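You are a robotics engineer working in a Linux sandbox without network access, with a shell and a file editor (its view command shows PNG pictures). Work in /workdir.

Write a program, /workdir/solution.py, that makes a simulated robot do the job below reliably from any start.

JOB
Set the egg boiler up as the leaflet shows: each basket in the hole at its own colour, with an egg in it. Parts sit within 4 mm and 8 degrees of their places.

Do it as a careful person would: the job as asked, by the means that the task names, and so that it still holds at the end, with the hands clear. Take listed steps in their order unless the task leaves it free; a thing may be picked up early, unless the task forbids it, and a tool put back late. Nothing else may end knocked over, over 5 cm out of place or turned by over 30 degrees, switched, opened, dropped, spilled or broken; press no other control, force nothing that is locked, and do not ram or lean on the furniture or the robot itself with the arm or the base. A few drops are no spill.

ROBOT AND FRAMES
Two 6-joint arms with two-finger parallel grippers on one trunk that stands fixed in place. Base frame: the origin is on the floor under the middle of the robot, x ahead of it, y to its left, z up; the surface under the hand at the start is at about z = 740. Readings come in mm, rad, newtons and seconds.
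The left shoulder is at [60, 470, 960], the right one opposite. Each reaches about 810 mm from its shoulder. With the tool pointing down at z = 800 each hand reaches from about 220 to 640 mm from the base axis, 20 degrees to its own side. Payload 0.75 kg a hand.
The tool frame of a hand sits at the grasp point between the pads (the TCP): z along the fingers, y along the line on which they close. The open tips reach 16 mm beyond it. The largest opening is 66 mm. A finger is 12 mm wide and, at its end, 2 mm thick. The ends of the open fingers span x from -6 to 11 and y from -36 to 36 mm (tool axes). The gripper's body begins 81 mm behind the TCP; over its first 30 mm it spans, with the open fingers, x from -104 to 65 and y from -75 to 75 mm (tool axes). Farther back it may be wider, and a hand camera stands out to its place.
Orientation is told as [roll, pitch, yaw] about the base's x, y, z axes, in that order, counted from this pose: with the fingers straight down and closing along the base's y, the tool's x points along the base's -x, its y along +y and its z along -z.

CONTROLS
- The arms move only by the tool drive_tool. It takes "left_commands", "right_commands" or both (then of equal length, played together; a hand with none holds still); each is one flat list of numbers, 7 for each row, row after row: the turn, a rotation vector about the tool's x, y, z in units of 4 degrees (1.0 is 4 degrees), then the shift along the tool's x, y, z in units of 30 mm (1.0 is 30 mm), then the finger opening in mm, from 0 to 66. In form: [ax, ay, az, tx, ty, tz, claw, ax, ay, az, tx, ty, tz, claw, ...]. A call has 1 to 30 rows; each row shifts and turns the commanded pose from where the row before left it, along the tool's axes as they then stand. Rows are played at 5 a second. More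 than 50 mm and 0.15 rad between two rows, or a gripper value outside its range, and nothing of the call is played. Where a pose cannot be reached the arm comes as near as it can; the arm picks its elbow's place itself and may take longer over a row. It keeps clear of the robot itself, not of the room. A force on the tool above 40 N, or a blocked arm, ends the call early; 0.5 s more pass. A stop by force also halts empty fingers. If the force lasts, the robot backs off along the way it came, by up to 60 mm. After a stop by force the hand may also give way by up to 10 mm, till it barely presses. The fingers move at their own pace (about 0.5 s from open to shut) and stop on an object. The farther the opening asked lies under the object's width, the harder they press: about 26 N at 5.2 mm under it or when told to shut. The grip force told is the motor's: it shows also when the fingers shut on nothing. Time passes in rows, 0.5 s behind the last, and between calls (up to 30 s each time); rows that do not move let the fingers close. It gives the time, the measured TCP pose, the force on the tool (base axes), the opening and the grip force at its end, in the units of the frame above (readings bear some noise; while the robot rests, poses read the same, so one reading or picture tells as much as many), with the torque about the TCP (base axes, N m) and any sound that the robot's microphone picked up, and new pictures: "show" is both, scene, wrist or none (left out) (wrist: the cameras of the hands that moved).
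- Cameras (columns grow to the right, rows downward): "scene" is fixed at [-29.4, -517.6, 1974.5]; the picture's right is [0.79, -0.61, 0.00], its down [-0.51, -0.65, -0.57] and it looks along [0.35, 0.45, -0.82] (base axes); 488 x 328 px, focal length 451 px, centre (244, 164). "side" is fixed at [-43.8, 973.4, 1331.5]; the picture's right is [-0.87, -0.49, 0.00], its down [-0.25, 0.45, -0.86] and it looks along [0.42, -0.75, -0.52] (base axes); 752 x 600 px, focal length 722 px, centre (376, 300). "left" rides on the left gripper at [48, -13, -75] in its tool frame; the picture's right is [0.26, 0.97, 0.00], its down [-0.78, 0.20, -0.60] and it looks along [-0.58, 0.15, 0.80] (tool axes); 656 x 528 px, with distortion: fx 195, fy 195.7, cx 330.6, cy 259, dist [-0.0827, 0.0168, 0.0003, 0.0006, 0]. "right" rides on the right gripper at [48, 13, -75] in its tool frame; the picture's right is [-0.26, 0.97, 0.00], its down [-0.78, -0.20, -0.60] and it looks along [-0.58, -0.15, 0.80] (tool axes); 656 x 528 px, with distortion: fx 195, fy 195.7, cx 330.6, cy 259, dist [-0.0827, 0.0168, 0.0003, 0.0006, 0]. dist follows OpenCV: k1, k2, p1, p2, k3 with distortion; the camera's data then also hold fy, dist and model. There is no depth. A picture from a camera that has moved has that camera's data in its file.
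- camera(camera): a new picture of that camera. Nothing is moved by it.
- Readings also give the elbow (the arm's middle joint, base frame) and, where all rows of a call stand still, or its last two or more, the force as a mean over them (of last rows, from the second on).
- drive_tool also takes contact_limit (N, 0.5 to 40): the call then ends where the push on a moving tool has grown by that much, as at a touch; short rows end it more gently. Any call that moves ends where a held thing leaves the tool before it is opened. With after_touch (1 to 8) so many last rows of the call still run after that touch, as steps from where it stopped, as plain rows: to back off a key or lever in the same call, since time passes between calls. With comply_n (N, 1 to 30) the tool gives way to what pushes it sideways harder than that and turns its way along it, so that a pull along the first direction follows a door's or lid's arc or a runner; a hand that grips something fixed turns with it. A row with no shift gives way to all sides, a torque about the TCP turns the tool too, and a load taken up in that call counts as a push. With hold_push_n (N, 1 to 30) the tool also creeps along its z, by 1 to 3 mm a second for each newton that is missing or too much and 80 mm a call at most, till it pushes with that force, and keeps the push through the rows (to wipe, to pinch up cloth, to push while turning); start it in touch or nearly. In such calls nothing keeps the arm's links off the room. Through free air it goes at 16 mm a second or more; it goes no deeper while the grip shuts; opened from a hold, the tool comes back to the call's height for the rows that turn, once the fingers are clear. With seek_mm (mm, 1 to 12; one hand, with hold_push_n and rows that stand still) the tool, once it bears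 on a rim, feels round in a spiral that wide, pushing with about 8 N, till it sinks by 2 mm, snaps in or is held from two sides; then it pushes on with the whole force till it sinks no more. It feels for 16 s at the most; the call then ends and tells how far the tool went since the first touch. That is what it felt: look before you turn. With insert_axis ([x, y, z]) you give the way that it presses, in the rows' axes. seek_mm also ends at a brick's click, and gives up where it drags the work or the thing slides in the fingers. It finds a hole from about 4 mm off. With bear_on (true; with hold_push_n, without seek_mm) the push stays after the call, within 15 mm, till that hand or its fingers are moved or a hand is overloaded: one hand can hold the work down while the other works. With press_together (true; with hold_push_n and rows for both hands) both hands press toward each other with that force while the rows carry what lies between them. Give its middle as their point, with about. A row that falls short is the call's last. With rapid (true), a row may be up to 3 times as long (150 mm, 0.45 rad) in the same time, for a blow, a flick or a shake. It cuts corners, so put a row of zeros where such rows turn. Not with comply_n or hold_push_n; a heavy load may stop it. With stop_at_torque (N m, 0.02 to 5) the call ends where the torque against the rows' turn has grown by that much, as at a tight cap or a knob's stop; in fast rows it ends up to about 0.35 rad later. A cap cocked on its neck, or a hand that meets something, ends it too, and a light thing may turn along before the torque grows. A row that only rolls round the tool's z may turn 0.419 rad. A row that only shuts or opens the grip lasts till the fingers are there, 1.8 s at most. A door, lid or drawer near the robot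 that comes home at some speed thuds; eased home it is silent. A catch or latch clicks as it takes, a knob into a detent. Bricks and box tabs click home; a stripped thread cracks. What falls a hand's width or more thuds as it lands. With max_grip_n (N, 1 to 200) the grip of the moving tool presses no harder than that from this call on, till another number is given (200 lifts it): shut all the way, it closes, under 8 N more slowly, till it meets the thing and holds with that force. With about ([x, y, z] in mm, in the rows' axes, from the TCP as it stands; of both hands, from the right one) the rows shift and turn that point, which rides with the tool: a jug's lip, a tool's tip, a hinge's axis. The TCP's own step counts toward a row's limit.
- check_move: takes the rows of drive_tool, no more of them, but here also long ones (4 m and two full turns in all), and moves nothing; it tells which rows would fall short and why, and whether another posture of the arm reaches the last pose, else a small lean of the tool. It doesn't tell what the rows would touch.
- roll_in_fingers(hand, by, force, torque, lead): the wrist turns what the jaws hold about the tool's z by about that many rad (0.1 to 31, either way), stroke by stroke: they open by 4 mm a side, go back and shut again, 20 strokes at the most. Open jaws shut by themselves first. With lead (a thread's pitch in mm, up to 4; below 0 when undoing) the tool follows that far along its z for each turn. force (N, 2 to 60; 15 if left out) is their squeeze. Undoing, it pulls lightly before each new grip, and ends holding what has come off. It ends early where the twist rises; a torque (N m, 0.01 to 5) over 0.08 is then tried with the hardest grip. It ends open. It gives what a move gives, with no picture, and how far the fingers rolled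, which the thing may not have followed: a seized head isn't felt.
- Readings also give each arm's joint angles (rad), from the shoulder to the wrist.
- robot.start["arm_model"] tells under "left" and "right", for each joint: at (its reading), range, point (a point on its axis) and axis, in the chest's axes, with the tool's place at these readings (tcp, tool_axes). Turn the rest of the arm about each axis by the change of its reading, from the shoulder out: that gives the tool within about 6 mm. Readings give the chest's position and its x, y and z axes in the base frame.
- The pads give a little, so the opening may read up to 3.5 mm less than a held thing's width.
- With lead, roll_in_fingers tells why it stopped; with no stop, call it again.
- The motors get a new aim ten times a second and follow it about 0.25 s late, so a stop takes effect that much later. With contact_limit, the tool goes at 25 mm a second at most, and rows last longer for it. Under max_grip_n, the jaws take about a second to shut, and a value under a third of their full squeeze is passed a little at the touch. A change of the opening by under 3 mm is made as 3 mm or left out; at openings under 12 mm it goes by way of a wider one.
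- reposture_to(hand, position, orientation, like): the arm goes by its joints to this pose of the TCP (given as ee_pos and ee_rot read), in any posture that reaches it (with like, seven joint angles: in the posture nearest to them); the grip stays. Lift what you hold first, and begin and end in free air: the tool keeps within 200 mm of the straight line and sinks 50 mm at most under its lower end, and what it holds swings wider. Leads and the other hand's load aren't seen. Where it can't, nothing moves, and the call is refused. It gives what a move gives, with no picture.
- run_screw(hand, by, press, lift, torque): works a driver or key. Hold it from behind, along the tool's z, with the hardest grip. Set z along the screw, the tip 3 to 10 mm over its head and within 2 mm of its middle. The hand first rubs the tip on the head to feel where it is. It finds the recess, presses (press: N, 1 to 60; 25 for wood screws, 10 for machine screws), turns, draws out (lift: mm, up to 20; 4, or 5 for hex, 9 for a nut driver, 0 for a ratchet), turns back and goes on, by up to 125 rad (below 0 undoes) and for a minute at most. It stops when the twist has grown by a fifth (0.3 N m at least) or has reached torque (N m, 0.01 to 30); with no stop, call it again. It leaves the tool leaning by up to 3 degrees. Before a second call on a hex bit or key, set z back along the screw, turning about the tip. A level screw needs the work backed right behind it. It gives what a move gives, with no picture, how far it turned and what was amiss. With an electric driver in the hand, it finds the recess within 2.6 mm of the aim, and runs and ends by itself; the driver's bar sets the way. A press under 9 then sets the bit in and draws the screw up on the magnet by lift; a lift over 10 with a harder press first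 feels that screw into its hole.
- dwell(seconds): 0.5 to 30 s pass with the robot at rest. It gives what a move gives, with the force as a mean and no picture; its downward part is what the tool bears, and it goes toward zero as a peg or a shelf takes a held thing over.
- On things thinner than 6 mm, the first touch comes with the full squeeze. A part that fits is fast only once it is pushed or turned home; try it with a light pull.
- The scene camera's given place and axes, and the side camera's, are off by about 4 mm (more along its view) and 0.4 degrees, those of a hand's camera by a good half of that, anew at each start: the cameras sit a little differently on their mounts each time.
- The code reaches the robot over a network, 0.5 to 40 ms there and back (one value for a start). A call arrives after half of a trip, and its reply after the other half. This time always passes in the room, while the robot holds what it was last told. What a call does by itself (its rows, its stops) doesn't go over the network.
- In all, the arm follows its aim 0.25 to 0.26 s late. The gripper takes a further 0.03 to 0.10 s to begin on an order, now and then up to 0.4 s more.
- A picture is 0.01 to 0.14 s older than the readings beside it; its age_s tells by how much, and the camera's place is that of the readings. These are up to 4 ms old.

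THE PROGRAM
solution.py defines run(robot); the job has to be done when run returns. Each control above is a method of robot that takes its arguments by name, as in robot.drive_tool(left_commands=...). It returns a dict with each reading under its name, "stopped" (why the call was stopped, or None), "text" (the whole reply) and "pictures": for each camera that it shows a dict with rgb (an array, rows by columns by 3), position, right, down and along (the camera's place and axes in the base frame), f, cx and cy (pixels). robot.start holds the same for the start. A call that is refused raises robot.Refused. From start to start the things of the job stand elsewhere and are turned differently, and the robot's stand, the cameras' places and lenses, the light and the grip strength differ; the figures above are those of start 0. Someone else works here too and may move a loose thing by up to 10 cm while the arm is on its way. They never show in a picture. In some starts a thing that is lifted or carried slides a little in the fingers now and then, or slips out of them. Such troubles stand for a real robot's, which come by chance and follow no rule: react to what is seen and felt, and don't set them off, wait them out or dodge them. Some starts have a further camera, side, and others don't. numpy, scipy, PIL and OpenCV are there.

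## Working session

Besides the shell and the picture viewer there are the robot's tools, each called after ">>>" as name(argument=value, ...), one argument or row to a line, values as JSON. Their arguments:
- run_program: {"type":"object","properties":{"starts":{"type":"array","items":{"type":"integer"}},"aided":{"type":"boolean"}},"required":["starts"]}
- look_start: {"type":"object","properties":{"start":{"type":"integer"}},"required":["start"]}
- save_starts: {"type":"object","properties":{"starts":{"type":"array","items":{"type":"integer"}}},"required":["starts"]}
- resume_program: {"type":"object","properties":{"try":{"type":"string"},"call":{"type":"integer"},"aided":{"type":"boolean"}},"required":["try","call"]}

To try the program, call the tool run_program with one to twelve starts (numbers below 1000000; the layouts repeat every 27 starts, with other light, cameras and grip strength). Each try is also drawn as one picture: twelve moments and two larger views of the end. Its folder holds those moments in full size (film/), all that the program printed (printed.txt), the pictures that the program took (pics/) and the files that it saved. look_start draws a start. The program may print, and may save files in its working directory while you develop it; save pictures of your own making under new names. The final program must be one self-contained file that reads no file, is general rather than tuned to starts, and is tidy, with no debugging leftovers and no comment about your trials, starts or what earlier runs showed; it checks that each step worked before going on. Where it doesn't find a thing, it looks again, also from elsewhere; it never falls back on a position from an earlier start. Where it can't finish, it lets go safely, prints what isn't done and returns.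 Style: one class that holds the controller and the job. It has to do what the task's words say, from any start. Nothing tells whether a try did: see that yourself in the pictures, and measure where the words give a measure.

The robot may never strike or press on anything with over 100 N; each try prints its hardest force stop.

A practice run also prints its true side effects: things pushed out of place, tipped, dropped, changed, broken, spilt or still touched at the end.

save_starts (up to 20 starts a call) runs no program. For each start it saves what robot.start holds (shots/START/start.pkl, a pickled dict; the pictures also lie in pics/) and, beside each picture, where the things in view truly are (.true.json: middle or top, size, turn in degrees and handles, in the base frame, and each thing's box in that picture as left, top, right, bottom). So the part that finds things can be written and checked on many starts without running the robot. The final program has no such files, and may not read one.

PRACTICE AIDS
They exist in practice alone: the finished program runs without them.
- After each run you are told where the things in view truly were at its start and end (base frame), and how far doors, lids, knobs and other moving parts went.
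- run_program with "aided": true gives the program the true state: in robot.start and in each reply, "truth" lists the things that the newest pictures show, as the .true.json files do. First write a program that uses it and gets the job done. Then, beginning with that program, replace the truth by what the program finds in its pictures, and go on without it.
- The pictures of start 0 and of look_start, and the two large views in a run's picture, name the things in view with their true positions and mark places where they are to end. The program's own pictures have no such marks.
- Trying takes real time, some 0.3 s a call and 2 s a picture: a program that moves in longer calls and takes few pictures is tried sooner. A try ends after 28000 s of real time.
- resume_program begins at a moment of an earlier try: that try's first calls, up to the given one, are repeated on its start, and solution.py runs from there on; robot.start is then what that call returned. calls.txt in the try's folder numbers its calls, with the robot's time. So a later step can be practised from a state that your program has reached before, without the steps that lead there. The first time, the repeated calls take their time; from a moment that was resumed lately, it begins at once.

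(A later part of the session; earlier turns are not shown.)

```bash
cd /workdir && cat src/55_find.py src/60_motion.py
```

```text
    # -------------------------------------------------------------- finding

    def orient(self, view):
        """Finds roughly how far a wrist is off its readings, from the things already known."""
        hand, items = view.name, self.scenery(view)
        edges = outline(view, items, range(len(self.known())))
        _, axes, points = arm_chain(hand, self.joints(hand))
        errors = lattice(*[range(-9, 10)] * 3) * DEG
        moves = pose(Rotation.from_rotvec(-errors @ axes[3:]).as_matrix(), points[3]) @ pose(p=-points[3])
        if edges.weights.sum() > 150:
            self.arms[hand].error[3:6] += errors[(contrast(view, edges, moves, 7) - 300 * (errors ** 2).sum(1)).argmax()]
            self.cameras[hand].oriented = True

    def sites(self, thing, views, reach):
        """Points on the table, or on what stands there, over which the views leave room for a thing."""
        mesh, height, _ = SEARCH[thing.kind]
        sites = lattice(np.arange(210 + thing.shape.half.min(), 900, mesh), range(-530, 790, mesh), TABLE)
        if reach:
            sites = sites[np.linalg.norm((sites - thing.pose[:3, 3])[:, :2], axis=1) < reach]
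        for other in self.known():
            nested = thing.kind in CONTENTS.get(other.kind, ()) or other.kind in CONTENTS.get(thing.kind, ())
            nested = nested and any(part.kind == "flat" or self.tries["moves", part.name] for part in (thing, other))
            if not (other is thing or other.holder or nested):
                local = apply(inverse(other.pose), sites + 15 * UP)
                sites = sites[distance_to(other.shape.solids[0], local) > 0.5 * thing.shape.half.min()]
        sites[:, 2] = self.floor_under(thing, sites)
        if reach:
            sites = np.vstack([sites, sites[sites[:, 2] > TABLE] + 14 * UP])
        likely, empty = np.zeros((2, len(sites)))
        for view in views:
            colour = view.maps[thing.shape.edges[0].colour] if thing.kind in ("basket", "egg") else 1 - view.maps["table"]
            pixels, inside = project(view.lens, view.camera, sites + height * UP)
            likely += inside & (sample(cv2.blur(colour, (5, 5)), pixels) > 0.3)
            empty += inside & (sample(cv2.blur(view.maps["table"], (5, 5)), pixels) > 0.85)
        return sites[(likely > 0) & (empty < 0.4 * likely)]

    def guesses(self, thing, views, reach, count=6):
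        """The few distinct poses at rest that best suit the colours in the views."""
        mesh, _, rests = SEARCH[thing.kind]
        sites = self.sites(thing, views, reach)

        def best_move(T, moves, margin):
            scores = sum(contrast(view, outline(view, [(thing, thing.shape, T)], [0], False), moves, margin) for view in views)
            return scores.max(), moves[scores.argmax()] @ T

        ranked, chosen = [], []
        _, tiles = np.unique(sites[:, :2] // (14 * mesh), axis=0, return_inverse=True)
        for tile in set(tiles.ravel()):
            here = sites[tiles.ravel() == tile]
            ranked += [best_move(shifted(rest, here.mean(0)), pose(p=here - here.mean(0)), 0.65 * mesh) for rest in rests]
        for score, T in sorted(ranked, key=lambda entry: -entry[0]):
            if score > 1 and len(chosen) < count and all(np.abs(difference(T, other) / ([25] * 3 + [0.35] * 3)).max() > 1 for other in chosen):
                chosen.append(T)
        x, y, yaw = lattice(*[np.linspace(-0.6, 0.6, 7)] * 3).T
        return [best_move(T, standing(T[0, 3] + mesh * x, T[1, 3] + mesh * y, 10 * DEG * yaw, T[2, 3]) @ pose(p=-T[:3, 3]),
                          2 + 0.12 * mesh)[1] for T in chosen]

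    def find(self, thing, views, reach=None):
        """Searches the views for a thing, within reach of its last place or anywhere. Tells whether it was found."""
        for view in views:
            self.situate(view)
        starts, fits = [], []
        for T in self.guesses(thing, views, reach) + [thing.pose] * bool(reach):
            flat = self.resting(thing, T)
            if flat is not None:
                starts.append((flat, AT_REST + doubt(0, 3 * (thing.kind == "egg"), 0, 0), 0.08))
            if flat is None or reach:
                starts.append((T, ADRIFT, 0))
        for T, prior, bonus in starts:
            fit = self.fit(thing, T, prior, views)
            if POOR_MATCH < fit.match < 0.7:
                fit = self.fit(thing, fit.pose, prior, views)
            self.note("guess", thing.name, fit.pose[:3, 3], yaw_of(fit.pose) / DEG, tilt_of(fit.pose) / DEG, fit.shown, fit.match)
            taken = any(other is not thing and np.linalg.norm(spot(fit.pose - self.where(other), 25 * UP)) < 30
                        for other in self.known(thing.kind))
            if fit.match > GOOD_MATCH and fit.shown > {"egg": 3.5, "basket": 8}.get(thing.kind, 35) and not taken:
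                fits.append(((fit.match - POOR_MATCH + bonus) * np.sqrt(fit.shown), fit))
        if fits:
            best = max(fits, key=lambda entry: entry[0])[1]
            self.relocate(thing, best.pose, best.prior + doubt(20 / len(views) ** 2, 0, 0, 0))
            thing.vague = thing.kind == "egg" and (len(views) == 1 or tilt_of(best.pose) > 5 * DEG)
            self.note("found", thing.name, best.pose[:3, 3], yaw_of(best.pose) / DEG, tilt_of(best.pose) / DEG, best.shown, best.match)
        return bool(fits)

    def catch_up(self, load, view):
        """Finds a load again that has slid down between the pads."""
        down = unit(-view.tools[load.holder][2, :3] * [1, 0, 1])
        still, *slid = (self.fit(load, shifted(load.pose, slide * down), self.slack(load, share), [view])
                        for slide, share in ((0, 0.7), (0, 4), (6, 2), (12, 2), (6, 8)))
        best = max(slid, key=lambda fit: fit.closeness * (fit.shown > 0.7 * still.shown))
        if best.closeness > still.closeness + 0.06 and best.match > max(still.match + 0.03, GOOD_MATCH):
            self.note("slid", load.name, still.match, best.match, still.closeness, best.closeness, difference(best.pose, load.pose) / [1, 1, 1, DEG, DEG, DEG])
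            self.believe(load, best.pose, self.slack(load, 1))

    def absorb(self, name, picture, sought=()):
        """Brings the belief up to date with a fresh picture, and searches it for those of the sought that are missing."""
        self.age()
        view = self.develop(name, picture)
        if self.known() and not self.cameras[name].oriented:
            self.orient(view)
        if name in HANDS and self.arms[name].load:
            self.catch_up(self.arms[name].load, view)
        self.track(view)
        matches = [thing.match for thing in self.known() if thing.shown > 10 and not thing.holder]
        if name in HANDS and len(matches) > 2 and np.median(matches) < NO_MATCH:
            self.note("astray", name)
            self.loosen(self.arms[name], np.diag(0.5 * ARM_DOUBT) ** 2)
            self.track(view)
        for thing in self.things.values():
            if thing.name in sought and (thing.lost or thing.missed) and self.find(thing, [view]):
                self.track(view, ROUNDS[-1:])
        self.note_view(view)
        return view

    def look(self, name, sought=()):
        return self.absorb(name, self.robot.camera(camera=name)["pictures"][name], sought)

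    def peek(self, point, distance, earlier=(), sought=()):
        """Looks at a point with the nearest free hand, from another side than the earlier views. Gives all the views."""
        hand = min((hand for hand in HANDS if not self.arms[hand].load), key=lambda hand: np.linalg.norm(point - SHOULDER[hand]))
        station = self.station(None, shifted(spins(16), point))
        aims = [aim for share in (1, 1.5, 2) for aim in holds((0, 0, 0), 52, 3 * share, (0,), range(-60, 61, 15), depth=-share * distance)]
        tools = station.poses[:, None] @ np.array([aim.pose for aim in aims])
        postures = self.posture(hand, tools)
        cost = self.costs(hand, None, station, aims) + 0.15 * np.abs(postures[..., 5])
        sights = unit(spot(tools, self.cameras[hand].pose[:3, 3]) - point)
        for view in earlier:
            cost += 2 * np.exp(6 * (sights @ unit(view.camera[:3, 3] - point) - 1))
        if not np.isfinite(cost.min()):
            return list(earlier)
        self.arms[hand].opening = 66.0
        self.travel(hand, postures.reshape(-1, 6)[cost.argmin()])
        return [*earlier, self.look(hand, sought)]

    def survey(self, points):
        """Looks over the table at these points and searches the views together for what is lost."""
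        for hand in HANDS:
            self.park(hand)
        unseen = [name for name in LANDMARKS if self.things[name].pose is None]
        views = [self.look(name, unseen) for name in self.cameras if name not in HANDS]
        for point in points:
            views += self.peek(point, 270, sought=unseen)
        self.compare(views)

    def compare(self, views):
        for view in views:
            self.situate(view)
        for thing in self.known():
            if thing.name in LANDMARKS and not self.tries["moves", thing.name]:
                fit = self.fit(thing, thing.pose, AT_REST, views)
                shift = np.abs(apply(fit.pose - thing.pose, thing.shape.corners)).max()
                thing.lost = fit.shown > 14 and (fit.match < GOOD_MATCH or shift > 4)
        found = [thing for thing in self.things.values()
                 if thing.lost and (thing.pose is not None and self.find(thing, views, 200) or self.find(thing, views))]
        for view in views:
            self.track(view, ROUNDS[1:])
        for thing in found:
            self.level(thing)

    def seek(self, thing):
        """Looks for a missing thing, first at its last place, then around it and then all over the table."""
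        self.tries["searches", thing.name] += 1
        self.note("seek", thing.name, thing.lost, thing.shown, thing.match)
        if not thing.lost:
            self.inspect(thing)
        nearby = [] if thing.pose is None else [ring(70, TABLE, *thing.pose[:2, 3], n=3)]
        for points in nearby + LOOKOUTS[1:] + LOOKOUTS[:1]:
            if thing.lost:
                self.survey(points)
        if thing.lost:
            self.tries["searches", thing.name] = LIMITS["searches"]

    def circle(self, point, distance):
        """Views of a point from three sides."""
        views = [self.look(hand) for hand in HANDS if self.arms[hand].load]
        for _ in range(3):
            views = self.peek(point, distance, views)
        return views

    def inspect(self, thing):
        """Finds out from close by how a thing stands or lies."""
        views = self.circle(spot(thing.pose, thing.shape.corners.mean(0)), 70 if thing.kind == "egg" else 130)
        thing.lost = True
        if views and self.find(thing, views, 50):
            if thing.kind == "egg":
                self.discern(thing, views)
            for view in views:
                self.track(view, ROUNDS[-1:])
            self.level(thing)
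        thing.missed = thing.vague = False

    def discern(self, egg, views):
        """Finds which end of an egg is its point."""
        centre = pose(p=EGG_LENGTH / 2 * UP)
        fits = []
        for tilt in range(0, 360, 45):
            T = egg.pose @ centre @ pose(turn(1, tilt * DEG)) @ inverse(centre)
            for _ in range(2):
                fits.append(self.fit(egg, T, doubt(8, 8, 20, 20), views))
                T = fits[-1].pose
        best = max(fits, key=lambda fit: fit.closeness + 0.05 * (tilt_of(fit.pose) < 30 * DEG))
        self.note("inspect", egg.name, [(int(tilt_of(f.pose) / DEG), int(100 * f.closeness)) for f in fits[1::2]])
        self.believe(egg, best.pose, ADRIFT)

    # -------------------------------------------------------------- moving

    def command_for(self, hand, q):
        """The pose to command so that the arm, for all its sag and friction, comes to the posture q."""
        arm = self.arms[hand]
        T, axes, points = arm_chain(hand, q)
        masses = [(0.8, 0.3 * points[1] + 0.7 * points[2], 2), (0.73, 0.38 * points[2] + 0.62 * points[3], 3),
                  (0.8, spot(T, (-8, 0, -110)), 6)]
        if arm.load:
            masses.append((WEIGHT[arm.load.kind], spot(T @ arm.load.pose, 25 * UP), 6))
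        torque = np.zeros(6)
        for mass, centre, n in masses:
            torque[:n] += (np.cross(centre - points[:n], -9.81e-3 * mass * UP) * axes[:n]).sum(1)
        return forward(hand, q - SAG * torque + FRICTION * arm.drag)

    def anchor(self, hand):
        """Makes the arm's commanded pose known by commanding a pose outright."""
        arm = self.arms[hand]
        arm.goal, arm.trim, arm.drag = self.joints(hand), np.zeros(6), np.zeros(6)
        arm.aim = self.command_for(hand, arm.goal)
        try:
            self.reading = self.robot.reposture_to(
                hand=hand, position=arm.aim[:3, 3].tolist(), like=np.insert(arm.goal * JOINT_SIGN[hand], 2, 0).tolist(),
                orientation=Rotation.from_matrix(arm.aim[:3, :3] @ DOWN).as_euler("xyz").tolist())
            arm.anchored = not self.reading["stopped"]
        except self.robot.Refused:
            arm.anchored = False

    def rebase(self, hand):
        """Lets the next move count from where the arm has really got to."""
        arm = self.arms[hand]
        arm.goal = self.joints(hand)
        arm.trim = difference(arm.aim, self.command_for(hand, arm.goal))

    def play(self, hand, aims, **options):
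        """Commands these poses, one a row."""
        arm, rows = self.arms[hand], []
        for aim in aims:
            step = difference(aim, arm.aim)
            count = int(max(np.linalg.norm(step[:3]) / 48, np.linalg.norm(step[3:]) / 0.145)) + 1
            for _ in range(count):
                shift, twist = step.reshape(2, 3) @ arm.aim[:3, :3] / count
                rows.append([*twist / (4 * DEG), *shift / 30, arm.opening])
                arm.aim = nudged(arm.aim, step / count)
        for first in range(0, len(rows), 30):
            commands = {hand + "_commands": np.ravel(rows[first:first + 30]).tolist()}
            self.reading = self.robot.drive_tool(**commands, **options)
            if self.reading["stopped"] or "out of reach" in self.reading["text"]:
                self.note("STOP", self.reading["text"][:300])
                arm.anchored = False
            if self.reading["stopped"]:
                arm.aim, arm.drag = self.read_tool(hand), np.zeros(6)
                self.rebase(hand)
                raise RuntimeError(self.reading["stopped"])

    def follow(self, hand, postures, **options):
        """Leads the arm through postures, one a row."""
        arm, aims = self.arms[hand], []
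        for k, q in enumerate(postures):
            heading = postures[min(k + 1, len(postures) - 1)] - arm.goal
            arm.drag = np.where(np.abs(heading) > 0.0016, np.sign(heading), arm.drag)
            arm.trim = arm.trim * np.exp(-np.abs(q - arm.goal).max() / 0.5)
            arm.goal = q
            aims.append(nudged(self.command_for(hand, q), arm.trim))
        self.play(hand, aims, **options)

    def glide(self, hand, tools, stride=10):
        """Leads the tool from where it is through poses that lie close together."""
        self.rebase(hand)
        postures = [self.arms[hand].goal]
        for T in tools:
            postures.append(self.near_posture(hand, T, postures[-1]))
        self.follow(hand, paced(hand, postures, stride))

    def inch(self, hand, T):
        """Takes the tool's tip the last bit toward where the pose T has it.

        The way across is left to the wrist, so that the stiffer joints need not turn back.
        """
        here, tip = self.tool(hand), self.tip(hand)
        lever = spot(here, tip) - spot(here, -HAND * UP)
        goal = spot(here, tip) + spot(T - here, tip) * [0.65, 0.65, 1]
        across = (goal - spot(here, tip)) * [1, 1, 0]
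        swing = np.cross(lever, across - UP * (across @ lever) / lever[2]) / (lever @ lever)
        here = nudged(here, np.r_[0, 0, 0, swing])
        self.glide(hand, [shifted(here, goal - spot(here, tip))])
        self.note_hop(hand, T)

    def travel(self, hand, goal):
        """Takes an arm to a posture through free air, the other arm being parked first."""
        for other in HANDS:
            if other != hand:
                self.park(other)
        self.follow(hand, self.passage(hand, goal))
        if not self.arms[hand].anchored:
            self.anchor(hand)

    def park(self, hand):
        if np.abs(self.arms[hand].goal - PARKED).max() > 0.1:
            self.follow(hand, self.passage(hand, PARKED))

    def grip(self, hand, opening, **options):
        arm = self.arms[hand]
        arm.opening = float(np.clip(opening, 0, 66))
        self.follow(hand, [arm.goal] * 2, **options)
```

```bash
cd /workdir && cat src/70_plan.py src/80_job.py
```

```text
    # -------------------------------------------------------------- planning

    def obstacles(self, but=None):
        loose = [thing for thing in self.things.values() if thing is not but and thing.pose is not None and not thing.holder]
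        return [(PLATFORM, np.eye(4))] + [(body, thing.pose) for thing in loose for body in thing.shape.bulk]

    def bodies(self, hand):
        """The hand and what it holds."""
        load = self.arms[hand].load
        if load:
            return gripper(hand, self.width(hand)) + [(body, load.pose) for body in load.shape.bulk]
        return gripper(hand, self.arms[hand].opening)

    @staticmethod
    def station(base, poses, gap=7.0, rim=-np.inf):
        """A place for a part: the poses that it may have there, in the frame of the thing base if there is one.

        There the fingers open by gap on each side, and their tips stay above rim.
        """
        return Record(base=base, poses=poses, gap=gap, rim=rim, onward=0.0)

    @staticmethod
    def frame_of(station):
        return station.base.pose if station.base else np.eye(4)

    def costs(self, hand, thing, station, grasps):
        """How awkward each grasp is (columns) for each pose at a station (rows)."""
        tools = (self.frame_of(station) @ station.poses)[:, None] @ np.array([grasp.pose for grasp in grasps])
        lean = np.pi - tilt_of(tools)
        margin = joint_margin(self.posture(hand, tools))
        cost = np.where((margin > 0) & (lean < 63 * DEG),
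                        lean ** 2 + np.exp(-np.abs(margin) / 0.12) + np.maximum(tools[..., 2, 0] - 0.2, 0), np.inf)
        widths = np.array([grasp.width for grasp in grasps])
        for width in set(widths):
            for rise in (0, 20, 45):
                chosen = np.isfinite(cost) & (widths == width)
                gap = clearance(gripper(hand, width + 2 * station.gap), shifted(tools[chosen], rise * UP),
                                self.obstacles(thing), 12)
                cost[chosen] += np.where(gap > -3.5, np.exp(-gap / 3) * (2 if rise else 4), np.inf)
        return cost + [grasp.cost for grasp in grasps]

    def free_spots(self, thing, count=6):
        """Well spread places on the table where a part can be set down to be gripped anew."""
        grid = lattice(range(290, 600, 10), range(-300, 560, 10), TABLE + 10)
        room = np.min([distance_to(body, apply(inverse(T), grid)) for body, T in self.obstacles(thing)], 0)
        room -= np.linalg.norm(thing.shape.corners[:, :2], axis=1).max()
        stretch = np.max([np.linalg.norm((grid - SHOULDER[hand])[:, :2], axis=1) for hand in HANDS], 0)
        merit = np.where(room > 10, np.minimum(room, 60) - 0.2 * np.maximum(stretch, 590), -np.inf)
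        spots = []
        while len(spots) < count and np.isfinite(merit.max()):
            spots.append(grid[merit.argmax()])
            merit[np.linalg.norm(grid - spots[-1], axis=1) < 120] = -np.inf
        rests = [spins(24)]
        if thing.kind == "egg" and tilt_of(self.where(thing)) > 30 * DEG:
            rests.append((spins(24)[:, None] @ EGG_LYING @ spins(2)).reshape(-1, 4, 4))
        return [self.station(None, standing(x, y) @ poses, 5.0) for x, y, _ in spots for poses in rests]

    def route(self, thing, goal):
        """The cheapest way to the goal, by free spots if need be: first hand, first grasp, and the stations."""
        grasps = GRASPS[thing.kind]
        turns = spins(48 if thing.kind == "egg" else 1)
        source = self.station(None, self.where(thing) @ turns)
        picks = np.array([self.costs(hand, thing, source, grasps) for hand in HANDS])

        def survey(stations):
            return [[self.costs(hand, thing, station, grasps).min(0) for hand in HANDS] for station in stations]

        stations, table = [goal], np.array(survey([goal]))
        if thing.holder or not (picks.min(1) + table[0]).min() < picks.min() + table.min() + REGRIP_COST:
            spots = self.free_spots(thing)
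            stations, table = stations + spots, np.array([*table, *survey(spots)])
        legs = (table[:, None] + table).min((2, 3)) + REGRIP_COST
        onward = np.where(np.arange(len(stations)) == 0, 0, np.inf)
        for _ in range(3):
            onward = np.minimum(onward, (legs + onward).min(1))
        for station, cost in zip(stations, onward):
            station.onward = min(cost, 100)
        total = picks + (table + onward[:, None, None]).min(0)[:, None]
        h, i, j = np.unravel_index(total.argmin(), total.shape)
        return Record(cost=total.min(), hand=HANDS[h], grasp=turns[i] @ grasps[j].pose, width=grasps[j].width,
                      gap=source.gap, stations=stations)

    def destination(self, hand, stations):
        """The best station, and pose there, for the part as it sits in the hand."""
        thing = self.arms[hand].load
        grasp = Record(pose=inverse(thing.pose), width=self.width(hand), cost=0)
        options = [(cost + station.onward, station, T) for station in stations
                   for cost, T in zip(self.costs(hand, thing, station, [grasp])[:, 0], station.poses)]
        return min(options, key=lambda option: option[0])

    def corridor(self, hand, T):
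        """Offsets from the tool pose T that lead up into free air with the most room."""
        bodies, obstacles = self.bodies(hand), self.obstacles()
        sideways = np.vstack([np.zeros(3), ring(1.5, 0, n=8), ring(3, 0, n=8)])
        offsets = [np.zeros(3)]
        while offsets[-1][2] < 140:
            options = offsets[-1] + 12 * UP + sideways
            gaps = clearance(bodies, shifted(T, options), obstacles, 14)
            best = (np.minimum(gaps, 6) - 0.25 * np.linalg.norm(sideways, axis=1)).argmax()
            offsets.append(options[best])
            if gaps[best] >= 14 and offsets[-1][2] > 40:
                break
        return np.array(offsets)

    def passage(self, hand, goal):
        """Postures that take the arm to the goal posture clear of everything."""
        start = self.arms[hand].goal
        bodies, obstacles = self.bodies(hand), self.obstacles()
        ends = self.tool(hand, np.array([start, goal]))
        inward = unit((SHOULDER[hand] - ends[:, :3, 3]) * [1, 1, 0])
        at_ends = clearance(bodies, ends, obstacles, 25) - 1
        best = None
        for rise, pull in sorted(((rise, pull) for rise in range(0, 260, 20) for pull in (0, 70, 140)), key=sum):
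            lifts = np.maximum(ends[:, 2, 3].min() + rise - ends[:, 2, 3], 0)
            vias = [self.near_posture(hand, shifted(T, lift * UP + pull * way), q)
                    for T, lift, way, q in zip(ends, lifts, inward, (start, goal))]
            path = paced(hand, [start, *vias, goal], 32)
            tools = self.tool(hand, path)
            away = np.linalg.norm(tools[:, None, :2, 3] - ends[:, :2, 3], axis=2)
            spare = (clearance(bodies, tools, obstacles, 25) - np.minimum((at_ends + 0.2 * away).min(1), 25)).min()
            if best is None or spare > best[0]:
                best = spare, path
            if spare >= 0:
                break
        return best[1]
    # -------------------------------------------------------------- handling

    def watch(self, hand, thing, strictly=True):
        """Takes a picture with a hand, and makes sure that its load and a thing are still where they were."""
        if self.arms[hand].load and self.width(hand) < SHUT:
            raise RuntimeError("the hand is empty")
        self.look(hand)
        if thing and thing.shown > 14:
            least = (0.62 if thing.kind == "egg" else POOR_MATCH) - 0.07 * self.tries["searches", thing.name]
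            thing.missed = thing.match < (least if strictly and not self.seated(thing) else min(least, NO_MATCH))
            if thing.missed:
                raise RuntimeError(f"{thing.name} does not show as expected")

    def approach(self, hand, target, watched, sink=0.0):
        """Brings the tool from above to the pose target(), which follows the watched thing from picture to picture.

        It goes up to sink deeper, and ends early where it bears on something. Tells how high above the target it is.
        """
        arm, planned = self.arms[hand], target()
        way = self.corridor(hand, planned)

        def above(height):
            return shifted(target(), [*(np.interp(height, way[:, 2], way[:, k]) for k in (0, 1)), height])

        def offset():
            return spot(self.tool(hand) - target(), self.tip(hand))

        def check(strictly=False):
            self.watch(hand, watched, strictly)
            shift, twist = np.linalg.norm(difference(target(), planned).reshape(2, 3), axis=1)
            if shift > 15 or twist > 12 * DEG:
                raise RuntimeError("the place has changed")
            return offset()[2]

        if np.linalg.norm(offset()) < 10:
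            self.glide(hand, [above(9)], 5)
        else:
            self.travel(hand, self.near_posture(hand, shifted(planned, way[-1]), self.posture(hand, planned)))
        if arm.load:
            self.loosen(arm.load, self.slack(arm.load, 1))
        elif not self.seated(watched):
            self.jostle(watched, doubt(3, 0, 0, 4))
        pictured, pressed, easy = check(strictly=True), 0.0, arm.trim[:2]
        for _ in range(20):
            height = offset()[2]
            if height < 1 - sink or pressed > BEARING:
                break
            if height > CLOSE_ABOVE + 6:
                step = (height - CLOSE_ABOVE) / np.ceil((height - CLOSE_ABOVE) / 30)
                self.glide(hand, [above(height - share * step) for share in (0.1, 0.5, 1)])
            else:
                step = min(6, height + sink)
                strained = np.linalg.norm(arm.trim[:2] - easy) > STRAIN
                self.inch(hand, shifted(self.tool(hand), -step * UP) if strained else above(height - step))
            if height > CLOSE_ABOVE - 6:
                easy = arm.trim[:2]
            lag = offset()[2] - (height - step)
            pressed = pressed + lag if lag > 0.5 * step else min(lag, -arm.trim[2])
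            if 4 < offset()[2] < pictured - 9:
                pictured = check()
        check()
        self.note("bottom", offset(), pressed, arm.trim[:3], self.reading[hand + "_ft_force"])
        arm.trim[2] += max(pressed, 0)
        return offset()[2]

    def withdraw(self, hand):
        """Takes the tool up into free air."""
        here = self.tool(hand)
        way = self.corridor(hand, here)
        for offset in (way[1] / 2, way[1], way[2]):
            self.inch(hand, shifted(here, offset))
        self.glide(hand, shifted(here, way[3:]), 14)

    def seize(self, thing, route):
        """Grips a part as the route tells."""
        hand, arm = route.hand, self.arms[route.hand]
        arm.opening = min(66.0, route.width + 2 * route.gap)
        if self.approach(hand, lambda: thing.pose @ route.grasp, thing) > 5:
            thing.missed = True
            raise RuntimeError("the fingers met something")
        pad = pose(p=self.tip(hand))
        off = difference(inverse(self.tool(hand)) @ thing.pose @ route.grasp @ pad, pad)
        self.grip(hand, 0, max_grip_n=SQUEEZE[thing.kind])
        self.note("width", self.width(hand), self.reading[hand + "_grasp_force"], off / [1, 1, 1, DEG, DEG, DEG])
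        if not max(route.width - 5, SHUT) < self.width(hand) < route.width + 3:
            self.grip(hand, route.width + 2 * route.gap)
            thing.missed = True
            raise RuntimeError("the grip missed")
        self.believe(thing, nudged(pad, off * [1, 0, 1, 0, 1, 0]) @ inverse(route.grasp @ pad), doubt(0.5, 0.3, 0.4, 0.4))
        thing.holder, arm.load = hand, thing
        self.look(hand)

    def detach(self, hand, T):
        """Believes a hand's load to be out of the hand, at about the pose T."""
        thing = self.arms[hand].load
        thing.holder = self.arms[hand].load = None
        thing.vague = tilt_of(T) > 5 * DEG
        self.believe(thing, T, doubt(1.5, 0.3, 0.4, 80 / thing.shape.half.max()))
        return thing

    def release(self, hand, T, gap):
        """Lets go of the load at the pose T, gets clear of it and sees how it stands."""
        held = self.width(hand)
        for jammed in range(3):
            if jammed:
                self.grip(hand, 0)
                self.inch(hand, shifted(self.tool(hand), 5 * UP))
            self.grip(hand, max(held + 2 * gap + 1, 12.5))
            if self.width(hand) > held + gap:
                break
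        thing = self.detach(hand, T)
        self.look(hand)
        self.withdraw(hand)
        self.jostle(thing, doubt(1, 0, 0, 50 / thing.shape.half.max()))
        self.watch(hand, thing)
        self.note("released", thing.name, thing.pose[:3, 3], self.misfit(thing) / [1, 1, DEG, DEG], thing.match)

    def lift(self, thing):
        self.withdraw(thing.holder)
        self.loosen(thing, self.slack(thing, 1.5))
        self.watch(thing.holder, None)

    def place(self, thing, stations):
        """Sets a held part down at the best of the stations."""
        hand = thing.holder
        cost, station, seat = self.destination(hand, stations)
        self.note("place", cost, station.base and station.base.name, seat[:3, 3])
        if not np.isfinite(cost):
            raise RuntimeError("there is nowhere to put it")

        def target():
            T = seat @ inverse(thing.pose)
            return self.frame_of(station) @ shifted(T, max(0, station.rim - spot(T, (PAD_X, 0, FINGER_END))[2]) * UP)

        if self.approach(hand, target, station.base, SINK[thing.kind]) > 5:
            raise RuntimeError("it does not go in")
        self.release(hand, self.frame_of(station) @ seat, station.gap)

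    def recover(self):
        """After a setback: notes a load that is gone, and takes the hands up into free air."""
        for hand, arm in self.arms.items():
            if arm.load and (self.width(hand) < SHUT or "left the tool" in str(self.reading["stopped"])):
                T = self.where(arm.load)
                self.detach(hand, standing(*T[:2, 3], yaw_of(T))).lost = True
        for hand in HANDS:
            if clearance(self.bodies(hand), self.tool(hand)[None], self.obstacles(), 14)[0] < 14:
                self.withdraw(hand)

    # -------------------------------------------------------------- the job

    def seat_for(self, thing, base):
        """The station at which a part belongs in the one that takes it."""
        if thing.kind == "egg":
            return self.station(base, shifted(spins(48), BASKET_FLOOR * UP), gap=2.5, rim=24.0)
        if thing.kind != "basket" or self.seated(thing):
            return self.station(self.things["boiler"], HOMES[thing.name], 5.0)
        poses = inverse(base.pose) @ self.homes(thing)
        hole = np.round(poses[0, :2, 3] / (HOLE_X, HOLE_Y)) * (HOLE_X, HOLE_Y)
        poses[0, :2, 3] = np.clip(poses[0, :2, 3], hole - 0.7, hole + 0.7)
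        return self.station(base, poses, 5.0)

    def may(self, effort, thing):
        return self.tries[effort, thing.name] < LIMITS[effort]

    def steps(self):
        """What belongs in what, in the leaflet's order."""
        boiler, pan, rack, *baskets = (self.things[name] for name in ("boiler", "pan", "rack", *SEATS))
        steps = [(pan, boiler), (rack, pan)] + [(basket, rack) for basket in baskets]
        laid = {basket.name: egg for basket in baskets for egg in self.contents(basket)}
        spare = [egg for egg in self.things.values() if egg.kind == "egg" and not any(egg is other for other in laid.values())]
        spare.sort(key=lambda egg: (egg.lost, not egg.holder, not self.may("moves", egg),
                                    egg.lost or np.linalg.norm(egg.pose[:3, 3] - SHOULDER["left"])))
        for basket in sorted(baskets, key=lambda basket: SEATS[basket.name][0] == 0):
            steps.append((laid.get(basket.name) or spare.pop(0), basket))
        return steps

    def next_step(self):
        """The step of a part that is in a hand, else the first one that is still to do and can be tried, if any."""
        steps = self.steps()
        for thing, base in steps:
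            if thing.holder:
                return thing, base
        for thing, base in steps:
            empty = not self.contents(thing)
            if self.seated(thing):
                inexact = not self.seated(thing, EXACT.get(thing.kind, SEATED))
                if inexact and self.may("touch-ups", thing) and (empty or thing.kind == "basket"):
                    return thing, base
            elif not thing.lost and empty and self.ready(base) and self.may("moves", thing):
                return thing, base
        return None

    def ready(self, base):
        return not base.lost if base.kind == "boiler" else self.seated(base)

    def advance(self, thing, base):
        """Moves a part to its seat or to a free spot on the way there, or sets it straight in its seat."""
        if thing.holder and not (self.may("moves", thing) and self.ready(base)):
            return self.place(thing, self.free_spots(thing))
        touch_up = self.seated(thing)
        self.tries["touch-ups" if touch_up else "moves", thing.name] += 1
        route = self.route(thing, self.seat_for(thing, base))
        self.note("route", thing.name, base.name, route.hand, route.cost, route.width, self.misfit(thing) / [1, 1, DEG, DEG])
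        if not thing.holder:
            if not np.isfinite(route.cost):
                raise RuntimeError("there is no way to move it")
            self.seize(thing, route)
            if not touch_up:
                self.lift(thing)
        return self.place(thing, route.stations[:1] if touch_up else route.stations)

    def review(self):
        """Looks the boiler over from several sides, and each egg that does not seem upright from close by."""
        views = self.circle(spot(self.things["boiler"].pose, 60 * UP), 110)
        for egg in self.known("egg"):
            fit = self.fit(egg, egg.pose, ADRIFT, views)
            self.note("review", egg.name, tilt_of(fit.pose) / DEG, fit.shown, fit.match)
            if self.seated(egg) and (tilt_of(fit.pose) > 6 * DEG or fit.match < GOOD_MATCH):
                self.inspect(egg)

    def work(self):
        """Does the steps as they are seen to be needed, until a last look shows none."""
        reviewed = False
        while True:
            for thing in self.things.values():
                needed = thing.pose is not None or thing.kind not in ("flat", "leaflet")
                if (thing.lost or thing.missed) and needed and not thing.holder and self.may("searches", thing):
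                    self.seek(thing)
            step = self.next_step()
            if step and step[0].vague and not step[0].holder:
                self.inspect(step[0])
            elif step:
                self.advance(*step)
            elif reviewed or self.things["boiler"].lost:
                return
            else:
                self.review()
            reviewed = not step

    def run(self):
        for hand in HANDS:
            self.anchor(hand)
        self.survey(LOOKOUTS[0])
        for _ in range(60):
            try:
                self.recover()
                self.work()
                break
            except (RuntimeError, self.robot.Refused) as setback:
                self.note("SETBACK", setback)
        for hand in HANDS:
            self.park(hand)
        for thing, base in self.steps():
            if not self.seated(thing):
                print(f"Not done: {thing.name} is not in its place in {base.name}.")
```

```bash
cd /workdir && cat build.sh dev/debug.py dev/h.py dev/fake.py dev/ed.py dev/feas.py dev/feas2.py dev/feas3.py dev/sum.py dev/fin.py
```

```text
#!/bin/sh
cd /workdir; cat src/*.py dev/debug.py $1 > solution.py; python3 -m py_compile solution.py
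    def note(self, *a):
        np.set_printoptions(precision=1, suppress=True, linewidth=220)
        print("[%d %.0f]" % (len(getattr(self.robot, "log", [])), self.reading["clock"]), *[("%.2f" % x if isinstance(x, float) else str(x).replace("\n", "")) for x in a], file=getattr(self.robot, "notes", None), flush=True)

    def note_hop(self, hand, T):
        tip = self.tip(hand)
        self.note("hop", hand[0], "z%.0f" % spot(T, tip)[2], "err", spot(self.tool(hand), tip) - spot(T, tip), difference(self.tool(hand), T)[3:] / DEG, "trim", self.arms[hand].trim[:3])

    def note_view(self, view):
        self.note("look", view.name, " ".join("%s:%d/%.2f" % (t.name.replace(" ", "")[:4], t.shown, t.match) for t in self.known() if t.shown > 3))
        if hasattr(self.robot, "log") and hasattr(view, "edges"):
            e = self.robot.log[-1]
            e["edges"] = (view.edges.pixels.astype(np.float32), view.found.astype(np.float16))
            e["belief"] = {t.name: self.where(t) for t in self.known()}
            e["eye"] = view.camera
            e["tools"] = {h: self.tool(h) for h in HANDS}

    def snapshot(self):
        return dict(P=self.covariance.astype(np.float32), tries=dict(self.tries),
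                    arms={h: {k: (v.name if k == "load" and v else np.copy(v) if isinstance(v, np.ndarray) else v) for k, v in vars(a).items()} for h, a in self.arms.items()},
                    cameras={n: dict(vars(c)) for n, c in self.cameras.items()},
                    things={n: {k: v for k, v in vars(t).items() if k != "shape"} for n, t in self.things.items()})


class Recorder:
    def __init__(self, robot):
        self.inner, self.start, self.Refused, self.log = robot, robot.start, robot.Refused, []
        self.first = self.pack(robot.start)
        self.notes = open("notes.txt", "w")

    def pack(self, r):
        d = dict(r)
        d["pictures"] = {c: {k: (cv2.imencode(".jpg", v, [cv2.IMWRITE_JPEG_QUALITY, 96, cv2.IMWRITE_JPEG_SAMPLING_FACTOR, cv2.IMWRITE_JPEG_SAMPLING_FACTOR_444])[1] if k == "rgb" else v) for k, v in p.items()} for c, p in r.get("pictures", {}).items()}
        return d

    def __getattr__(self, name):
        def call(**kw):
            if len(self.log) > 1400: raise KeyboardInterrupt
            entry = dict(call=name, args=kw, goal={h: a.goal for h, a in self.job.arms.items()}, aim={h: a.aim for h, a in self.job.arms.items()})
            if name == "camera":
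                entry["before"] = self.job.snapshot()
            self.log.append(entry)
            try:
                r = getattr(self.inner, name)(**kw)
            except self.Refused as e:
                entry["refused"] = str(e)
                self.job.note("REFUSED", e)
                raise
            entry["reply"] = self.pack(r)
            for k in r:
                if "sound" in k or "heard" in k: self.job.note("SOUND", k, r[k])
            return r
        return call


def run(robot):
    import pickle, traceback
    rec = Recorder(robot)
    rec.job = EggBoilerJob(rec)
    try:
        main(rec.job)
    except (Exception, KeyboardInterrupt):
        print(traceback.format_exc()[-200:])
        rec.job.note("CRASH", traceback.format_exc())
    pickle.dump((rec.first, rec.log), open("log.pkl", "wb"))


def main(job):
    job.run()

import sys,glob,time,pickle,os,json
sys.path.insert(0,'/workdir/dev')
_src=''.join(open(f).read() for f in sorted(glob.glob('/workdir/src/*.py'))+['/workdir/dev/debug.py'])
open('/tmp/all.py','w').write(_src)
exec(compile(_src,'/tmp/all.py','exec'))
from util import loadlog,pic,tile,save,camT,plane
np.set_printoptions(precision=2,suppress=True,linewidth=200)
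exec(open('/workdir/dev/truth.py').read())
def decode(d):
    d=dict(d);d['pictures']={c:pic(d,c) for c in d['pictures']};return d
def draw(view,sc=2):
    im=cv2.resize(np.clip(view.tone**2-4,0,255).astype(np.uint8),None,fx=sc,fy=sc,interpolation=cv2.INTER_CUBIC)
    if hasattr(view,'edges'):
        for u,q in zip(view.edges.pixels,view.found): cv2.circle(im,tuple(int(x) for x in (u+.5)*sc),1 if sc>1 else 0,(0,255,255) if q>.5 else (255,0,255),-1)
    return im
def load(run): return pickle.load(open('/workdir/runs/%s/log.pkl'%run,'rb'))
def jq(r,h): return np.delete(r[h+'_joint angles'],2)*JOINT_SIGN[h]
def aims_of(e,h):
    rows=np.reshape(e['args'][h+'_commands'],(-1,7));T=forward(h,e['aim'][h]);out=[T]
    for r in rows[::-1]:
        T=T@inverse(pose(Rotation.from_rotvec(r[:3]*4*DEG).as_matrix(),r[3:6]*30));out.append(T)
    return backward(h,np.array(out[::-1]))
from h import *
from d1 import truth_of
class Fake:
    Refused=KeyError
    def __init__(s,k):
        s.start=pickle.load(open('/workdir/shots/%d/start.pkl'%k,'rb'))
        trs=[json.load(open(f))['things'] for f in glob.glob('/workdir/shots/%d/pics/*.true.json'%k)]
        s.start['truth']=max(trs,key=lambda t:len(true_poses(t)))
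        s.r=dict(s.start);s.pics=0;s.calls=0
    def upd(s,n):
        s.r=dict(s.r);s.r['clock']+=n*.2+.5;s.calls+=1
        for h,a in s.job.arms.items():
            s.r[h+'_joint angles']=np.insert(a.goal*JOINT_SIGN[h],2,0)
            s.r[h+'_gripper_width']=a.opening if a.opening else s.w
        return s.r
    def reposture_to(s,**k): return s.upd(3)
    def drive_tool(s,**k): return s.upd(len(k.get('left_commands',k.get('right_commands')))/7)
class Job(EggBoilerJob):
    def look(s,n,sought=()): s.robot.pics+=1;return Record(camera=s.tool(n))
    def survey(s,p):
        for n,T in true_poses(s.robot.start['truth']).items(): s.believe(s.things[n],T,AT_REST)
        for x in p: s.peek(x,270);h='left' if x[1]>0 else 'right';s.note('peek',x,s.tool(h)[:3,3],s.joints(h))
    def review(s): pass
    def inspect(s,t): t.vague=t.missed=False
    def seize(s,t,r): s.robot.w=r.width;super().seize(t,r)
    def note(s,*a):
        if a[0] in SHOW: super().note(*a)
SHOW=sys.argv[2].split(',')+['SETBACK']
for k in map(int,sys.argv[1].split(',')):
    f=Fake(k);f.job=Job(f);t0=time.time();f.job.run();print(k,'clock',f.r['clock'],'pics',f.pics,'calls',f.calls,'cpu',time.time()-t0,len(f.job.known()),'tries',sum(f.job.tries.values()),flush=True)
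import glob,re
def files(): return sorted(glob.glob('/workdir/src/*.py'))+['/workdir/dev/debug.py']
def sub(a,b):
    hits=[f for f in files() if a in open(f).read()]
    assert len(hits)==1 and open(hits[0]).read().count(a)==1,(len(hits),a)
    s=open(hits[0]).read();open(hits[0],'w').write(s.replace(a,b))
def method(name,new):
    """replace a method (or top-level function) by new text; empty deletes"""
    for f in files():
        s=open(f).read()
        m=re.search(r'^(    @staticmethod\n)?    def %s\(.*?(?=^    def |^    @|^    # -----|^\S|\Z)'%name,s,re.S|re.M)
        if m:
            tail='\n' if m.group(0).endswith('\n\n') else ''
            open(f,'w').write(s[:m.start()]+(new.strip('\n')+'\n'+tail if new else '')+s[m.end():]);return
    raise KeyError(name)
from h import *
from d1 import truth_of
# best egg grasps for pick and for each basket, per layout
class Job(EggBoilerJob):
    def note(s,*a): pass
for k in eval(sys.argv[1]):
    st=pickle.load(open('/workdir/shots/%d/start.pkl'%k,'rb'));j=Job(Record(start=st))
    trs=[json.load(open(f))['things'] for f in glob.glob('/workdir/shots/%d/pics/*.true.json'%k)]
    for n,T in true_poses(max(trs,key=lambda t:len(true_poses(t)))).items(): j.believe(j.things[n],T,AT_REST)
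    out=[]
    for n in ['pan','rack',*SEATS]:
        t=j.things[n];c=j.route(t,j.seat_for(t,j.things['rack'])).cost;t.pose=j.homes(t)[0]
        if c>7: out.append('%s %.0f'%(n,c))
    G=GRASPS['egg']
    for e in j.known('egg'):
        c=min(j.costs(h,e,j.station(None,e.pose@spins(48)),G).min() for h in HANDS)
        if c>3.5: out.append('pick(%d,%d)t%d d%d c%.0f'%(*e.pose[:2,3],tilt_of(e.pose)/DEG,min(np.linalg.norm((e.pose[:3,3]-SHOULDER[h])[:2]) for h in HANDS),c))
    for n in ('red','green','blue','purple'):
        b=j.things[n];c=min(j.costs(h,e,j.seat_for(e,b),G).min() for h in HANDS)
        if c>5: out.append('%s d%d c%.0f'%(n,min(np.linalg.norm((b.pose[:3,3]-SHOULDER[h])[:2]) for h in HANDS),c))
    print(k,*out,sep='  ',flush=True)
from h import *
from d1 import truth_of
class Job(EggBoilerJob):
    def note(s,*a): pass
k=int(sys.argv[1])
st=pickle.load(open('/workdir/shots/%d/start.pkl'%k,'rb'));j=Job(Record(start=st))
trs=[json.load(open(f))['things'] for f in glob.glob('/workdir/shots/%d/pics/*.true.json'%k)]
for n,T in true_poses(max(trs,key=lambda t:len(true_poses(t)))).items(): j.believe(j.things[n],T,AT_REST)
B=j.things['boiler'];B0=B.pose;e=j.things['egg 1'];print(k,{t.name[:5]:tuple(t.pose[:2,3].astype(int).tolist()) for t in j.known()},yaw_of(B0)/DEG)
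obs=j.obstacles(B);way=unit((SHOULDER['left']-B0[:3,3])*[1,1,0])
for d,a,yaw in [(0,0,0),(15,0,0),(25,0,0),(35,0,0),(42,0,0),(42,-30,0),(42,30,0),(30,0,-15),(30,0,15),(0,0,-20),(0,0,20),(70,0,0)]:
    B.pose=nudged(B0,np.r_[turn(2,a*DEG)@way*d,0,0,yaw*DEG])
    for n in ['pan','rack',*SEATS]: t=j.things[n];t.pose=j.homes(t)[0]
    out=[]
    for n in SEATS:
        b=j.things[n];c=min(j.costs(h,e,j.seat_for(e,b),GRASPS['egg']).min() for h in HANDS);out.append('%s %.1f'%(n[:3],c))
    print(d,a,yaw,*out,'room %.0f'%clearance([(b,np.eye(4)) for b in B.shape.bulk],B.pose[None],obs,50,floor=0)[0],flush=True)
from h import *
from d1 import truth_of
class Job(EggBoilerJob):
    def note(s,*a): pass
k=int(sys.argv[1])
st=pickle.load(open('/workdir/shots/%d/start.pkl'%k,'rb'));j=Job(Record(start=st))
trs=[json.load(open(f))['things'] for f in glob.glob('/workdir/shots/%d/pics/*.true.json'%k)]
for n,T in true_poses(max(trs,key=lambda t:len(true_poses(t)))).items(): j.believe(j.things[n],T,AT_REST)
B=j.things['boiler'];B0=B.pose;e=j.things['egg 1'];(k,{t.name[:5]:tuple(t.pose[:2,3].astype(int).tolist()) for t in j.known()},yaw_of(B0)/DEG)
obs=j.obstacles(B);way=unit((SHOULDER['left']-B0[:3,3])*[1,1,0])

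for n in ['pan','rack',*SEATS]: t=j.things[n];t.pose=j.homes(t)[0]
for lift,leans in [(0,(-5,0,5)),(0,(-20,-15,-10,10,15,20)),(5,(-5,0,5)),(10,(-5,0,5)),(5,(-20,-15,-10,10,15,20))]:
    G=holds((0,0,EGG_WAIST+.5+lift),43,0,(0,),range(-50,51,5),leans,depth=4.5);out=[]
    for g in G: g.cost=0
    for n in ('green','purple'):
        b=j.things[n];S=j.seat_for(e,b);c=np.array([j.costs(h,e,S,G) for h in HANDS]);h,a,g=np.unravel_index(c.argmin(),c.shape);T=b.pose@S.poses[a]@G[g].pose
        out.append('%s %.1f %s p%d l%d gap%.1f m%.2f'%(n[:3],c.min(),HANDS[h],-50+5*(g//len(leans)),leans[g%len(leans)],clearance(gripper(HANDS[h],48),T[None],j.obstacles(e),12)[0],joint_margin(j.posture(HANDS[h],T))))
    print(k,lift,leans[-1],*out,sep=' | ',flush=True)
import sys,re
# compact story of a run's notes: sum.py RUN starts [skip names]
skip=sys.argv[3].split(',') if len(sys.argv)>3 else []
for st in sys.argv[2].split(','):
    out=[];cur=None
    for l in open('/workdir/runs/%s_start%s/notes.txt'%(sys.argv[1],st)):
        m=re.match(r'\[(\d+) (\d+)\] (\S+) ?(.*)',l)
        if not m: continue
        k,t,w,r=m.groups();r=r.replace('egg ','e');nums=[float(x) for x in re.findall(r'-?\d+\.\d*',r)]
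        if w=='route':
            a=r.split();cur=a[0]
            if cur not in skip: out.append('\n %s %s>%s %s%s c%.0f'%(k,a[0],a[1][:3],a[2][0].upper(),a[4],float(a[3])))
        elif w in('seek',): out.append('SEEK@%s(%s)'%(k,r))
        elif cur in skip: continue
        elif w=='place': out.append('P' if 'None' not in r else 'T')
        elif w=='bottom':
            if max(map(abs,nums[:3]))>2.5 or nums[3]>7: out.append('b@%s(%.0f,%.0f,%.0f|%.0f)'%(k,*nums[:4]))
        elif w=='slid':
            if max(map(abs,nums[4:7]))>4: out.append('slid@%s(%.0f,%.0f,%.0f)'%(k,*nums[4:7]))
        elif w=='released':
            if nums[3]<20: out.append('ok(%.1f,%.0f)'%(nums[3],nums[6]))
        elif w in('SETBACK','STOP','CRASH','REFUSED','SOUND'): out.append('%s@%s(%s)'%(w[:4],k,r[:40]))
        elif w=='inspect': out.append('insp@%s(%s)'%(k,r.split()[0]))
        elif w=='review': out.append('rev(%s)'%r)
    txt=' '.join(out)
    if skip==['q']: txt='\n'.join(l for l in txt.split('\n') if re.search('SETB|SEEK|STOP|CRAS|SOUN|slid',l) or not l.strip());txt=re.sub(r' rev\([^)]*\)','',txt)
    print('==',st,'calls',k,'t',t,txt)
from h import *
from d1 import NM
# final true state in the boiler frame
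for st in sys.argv[2].split(','):
    f,L=load(sys.argv[1]+'_start'+st);got={}
    for e in L[::-1][:60]:
        tr=e.get('reply',{}).get('truth',[]);b=[t for t in tr if t['name']=='egg boiler']
        if not b or e['call']!='camera': continue
        b=b[0];B=standing(*b['centre'][:2],b['yaw']*DEG,0)
        for t in tr:
            kind={v:n for n,v in NM.items()}.get(t['name']);p=spot(inverse(B),t['centre'])
            if kind not in GRASPS or abs(p[0])>110 or abs(p[1])>80: continue
            n=min(SEATS,key=lambda n:np.linalg.norm(p[:2]-np.multiply(SEATS[n],(63,34))))
            home=np.multiply(SEATS[n],(63,39 if kind=='basket' else 34))*(kind in('egg','basket'))
            got.setdefault((kind,n*(kind in('egg','basket'))),[np.linalg.norm(p[:2]-home),abs((t['yaw']-b['yaw']+90)%180-90)*(kind!='egg'),t['tilt'],abs(p[2]-dict(pan=795,rack=810,basket=815,egg=796)[kind])])
    print(st,len(got),*['%s %.1fmm y%d t%d z%d |'%(k,*np.max([v for (a,n),v in got.items() if a==k] or [[99]*4],0)) for k in GRASPS])
```

View /workdir/start0/pics/000_side.png

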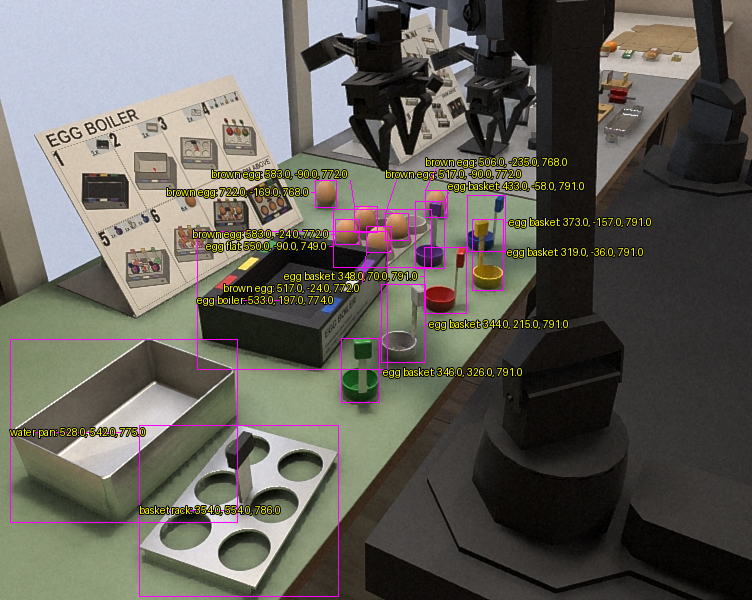

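```bash
cd /workdir && export OMP_NUM_THREADS=1 OPENBLAS_NUM_THREADS=1 && cp solution.py old/solution_v3_debug.py && ./build.sh && cd dev && (time python3 fake.py 0 none) 2>&1 | tail -5 && (python3 feas.py "range(0,14)" > /tmp/f1.txt & python3 feas.py "range(14,27)" > /tmp/f2.txt; wait; cat /tmp/f1.txt /tmp/f2.txt)
```

```text
0 clock 805.6000000000021 pics 269 calls 500 cpu 21.93313217163086 16 tries 20

real	0m22.564s
user	0m21.544s
sys	0m1.012s
0
1
2
3  pick(605,68)t0 d677 cinf
4  red d565 c7  green d655 cinf  purple d701 c9
5
6
7
8
9  green d697 c12  purple d646 cinf
10
11
12
13
14
15
16
17  pick(701,85)t0 d747 cinf
18
19
20
21  purple d598 c6
22
23
24
25
26
```

```bash
cd /workdir && cat dev/truth.py && python3 - <<'E'
import cv2,glob,numpy as np
ims=[]
for k in (3,4,9,17):
    f=sorted(glob.glob('/workdir/shots/%d/pics/*scene.png'%k))[0]
    im=cv2.imread(f);im=cv2.resize(im[30:260,110:420],None,fx=2.2,fy=2.2,interpolation=cv2.INTER_CUBIC);cv2.putText(im,str(k),(10,30),0,1,(0,0,255),2);ims.append(im)
cv2.imwrite('/workdir/v/a.png',np.vstack([np.hstack(ims[:2]),np.hstack(ims[2:])]))
E
```

```text
def true_poses(tr):
    out={};nb=0;ne=0
    for t in tr:
        k={'egg boiler':'boiler','water pan':'pan','basket rack':'rack','egg basket':'basket','brown egg':'egg','egg flat':'flat','leaflet':'leaflet'}.get(t['name'])
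        if not k or t['centre'][1]<-560 or t['centre'][1]>800: continue
        T=standing(*t['centre'][:2],t['yaw']*DEG,t['foot_top_z'][0])
        if k=='basket': k=list(SEATS)[nb];nb+=1;T=T@pose(p=[0,-5,0])
        if k=='egg': ne+=1;k='egg %d'%ne
        out[k]=T
    return out
```

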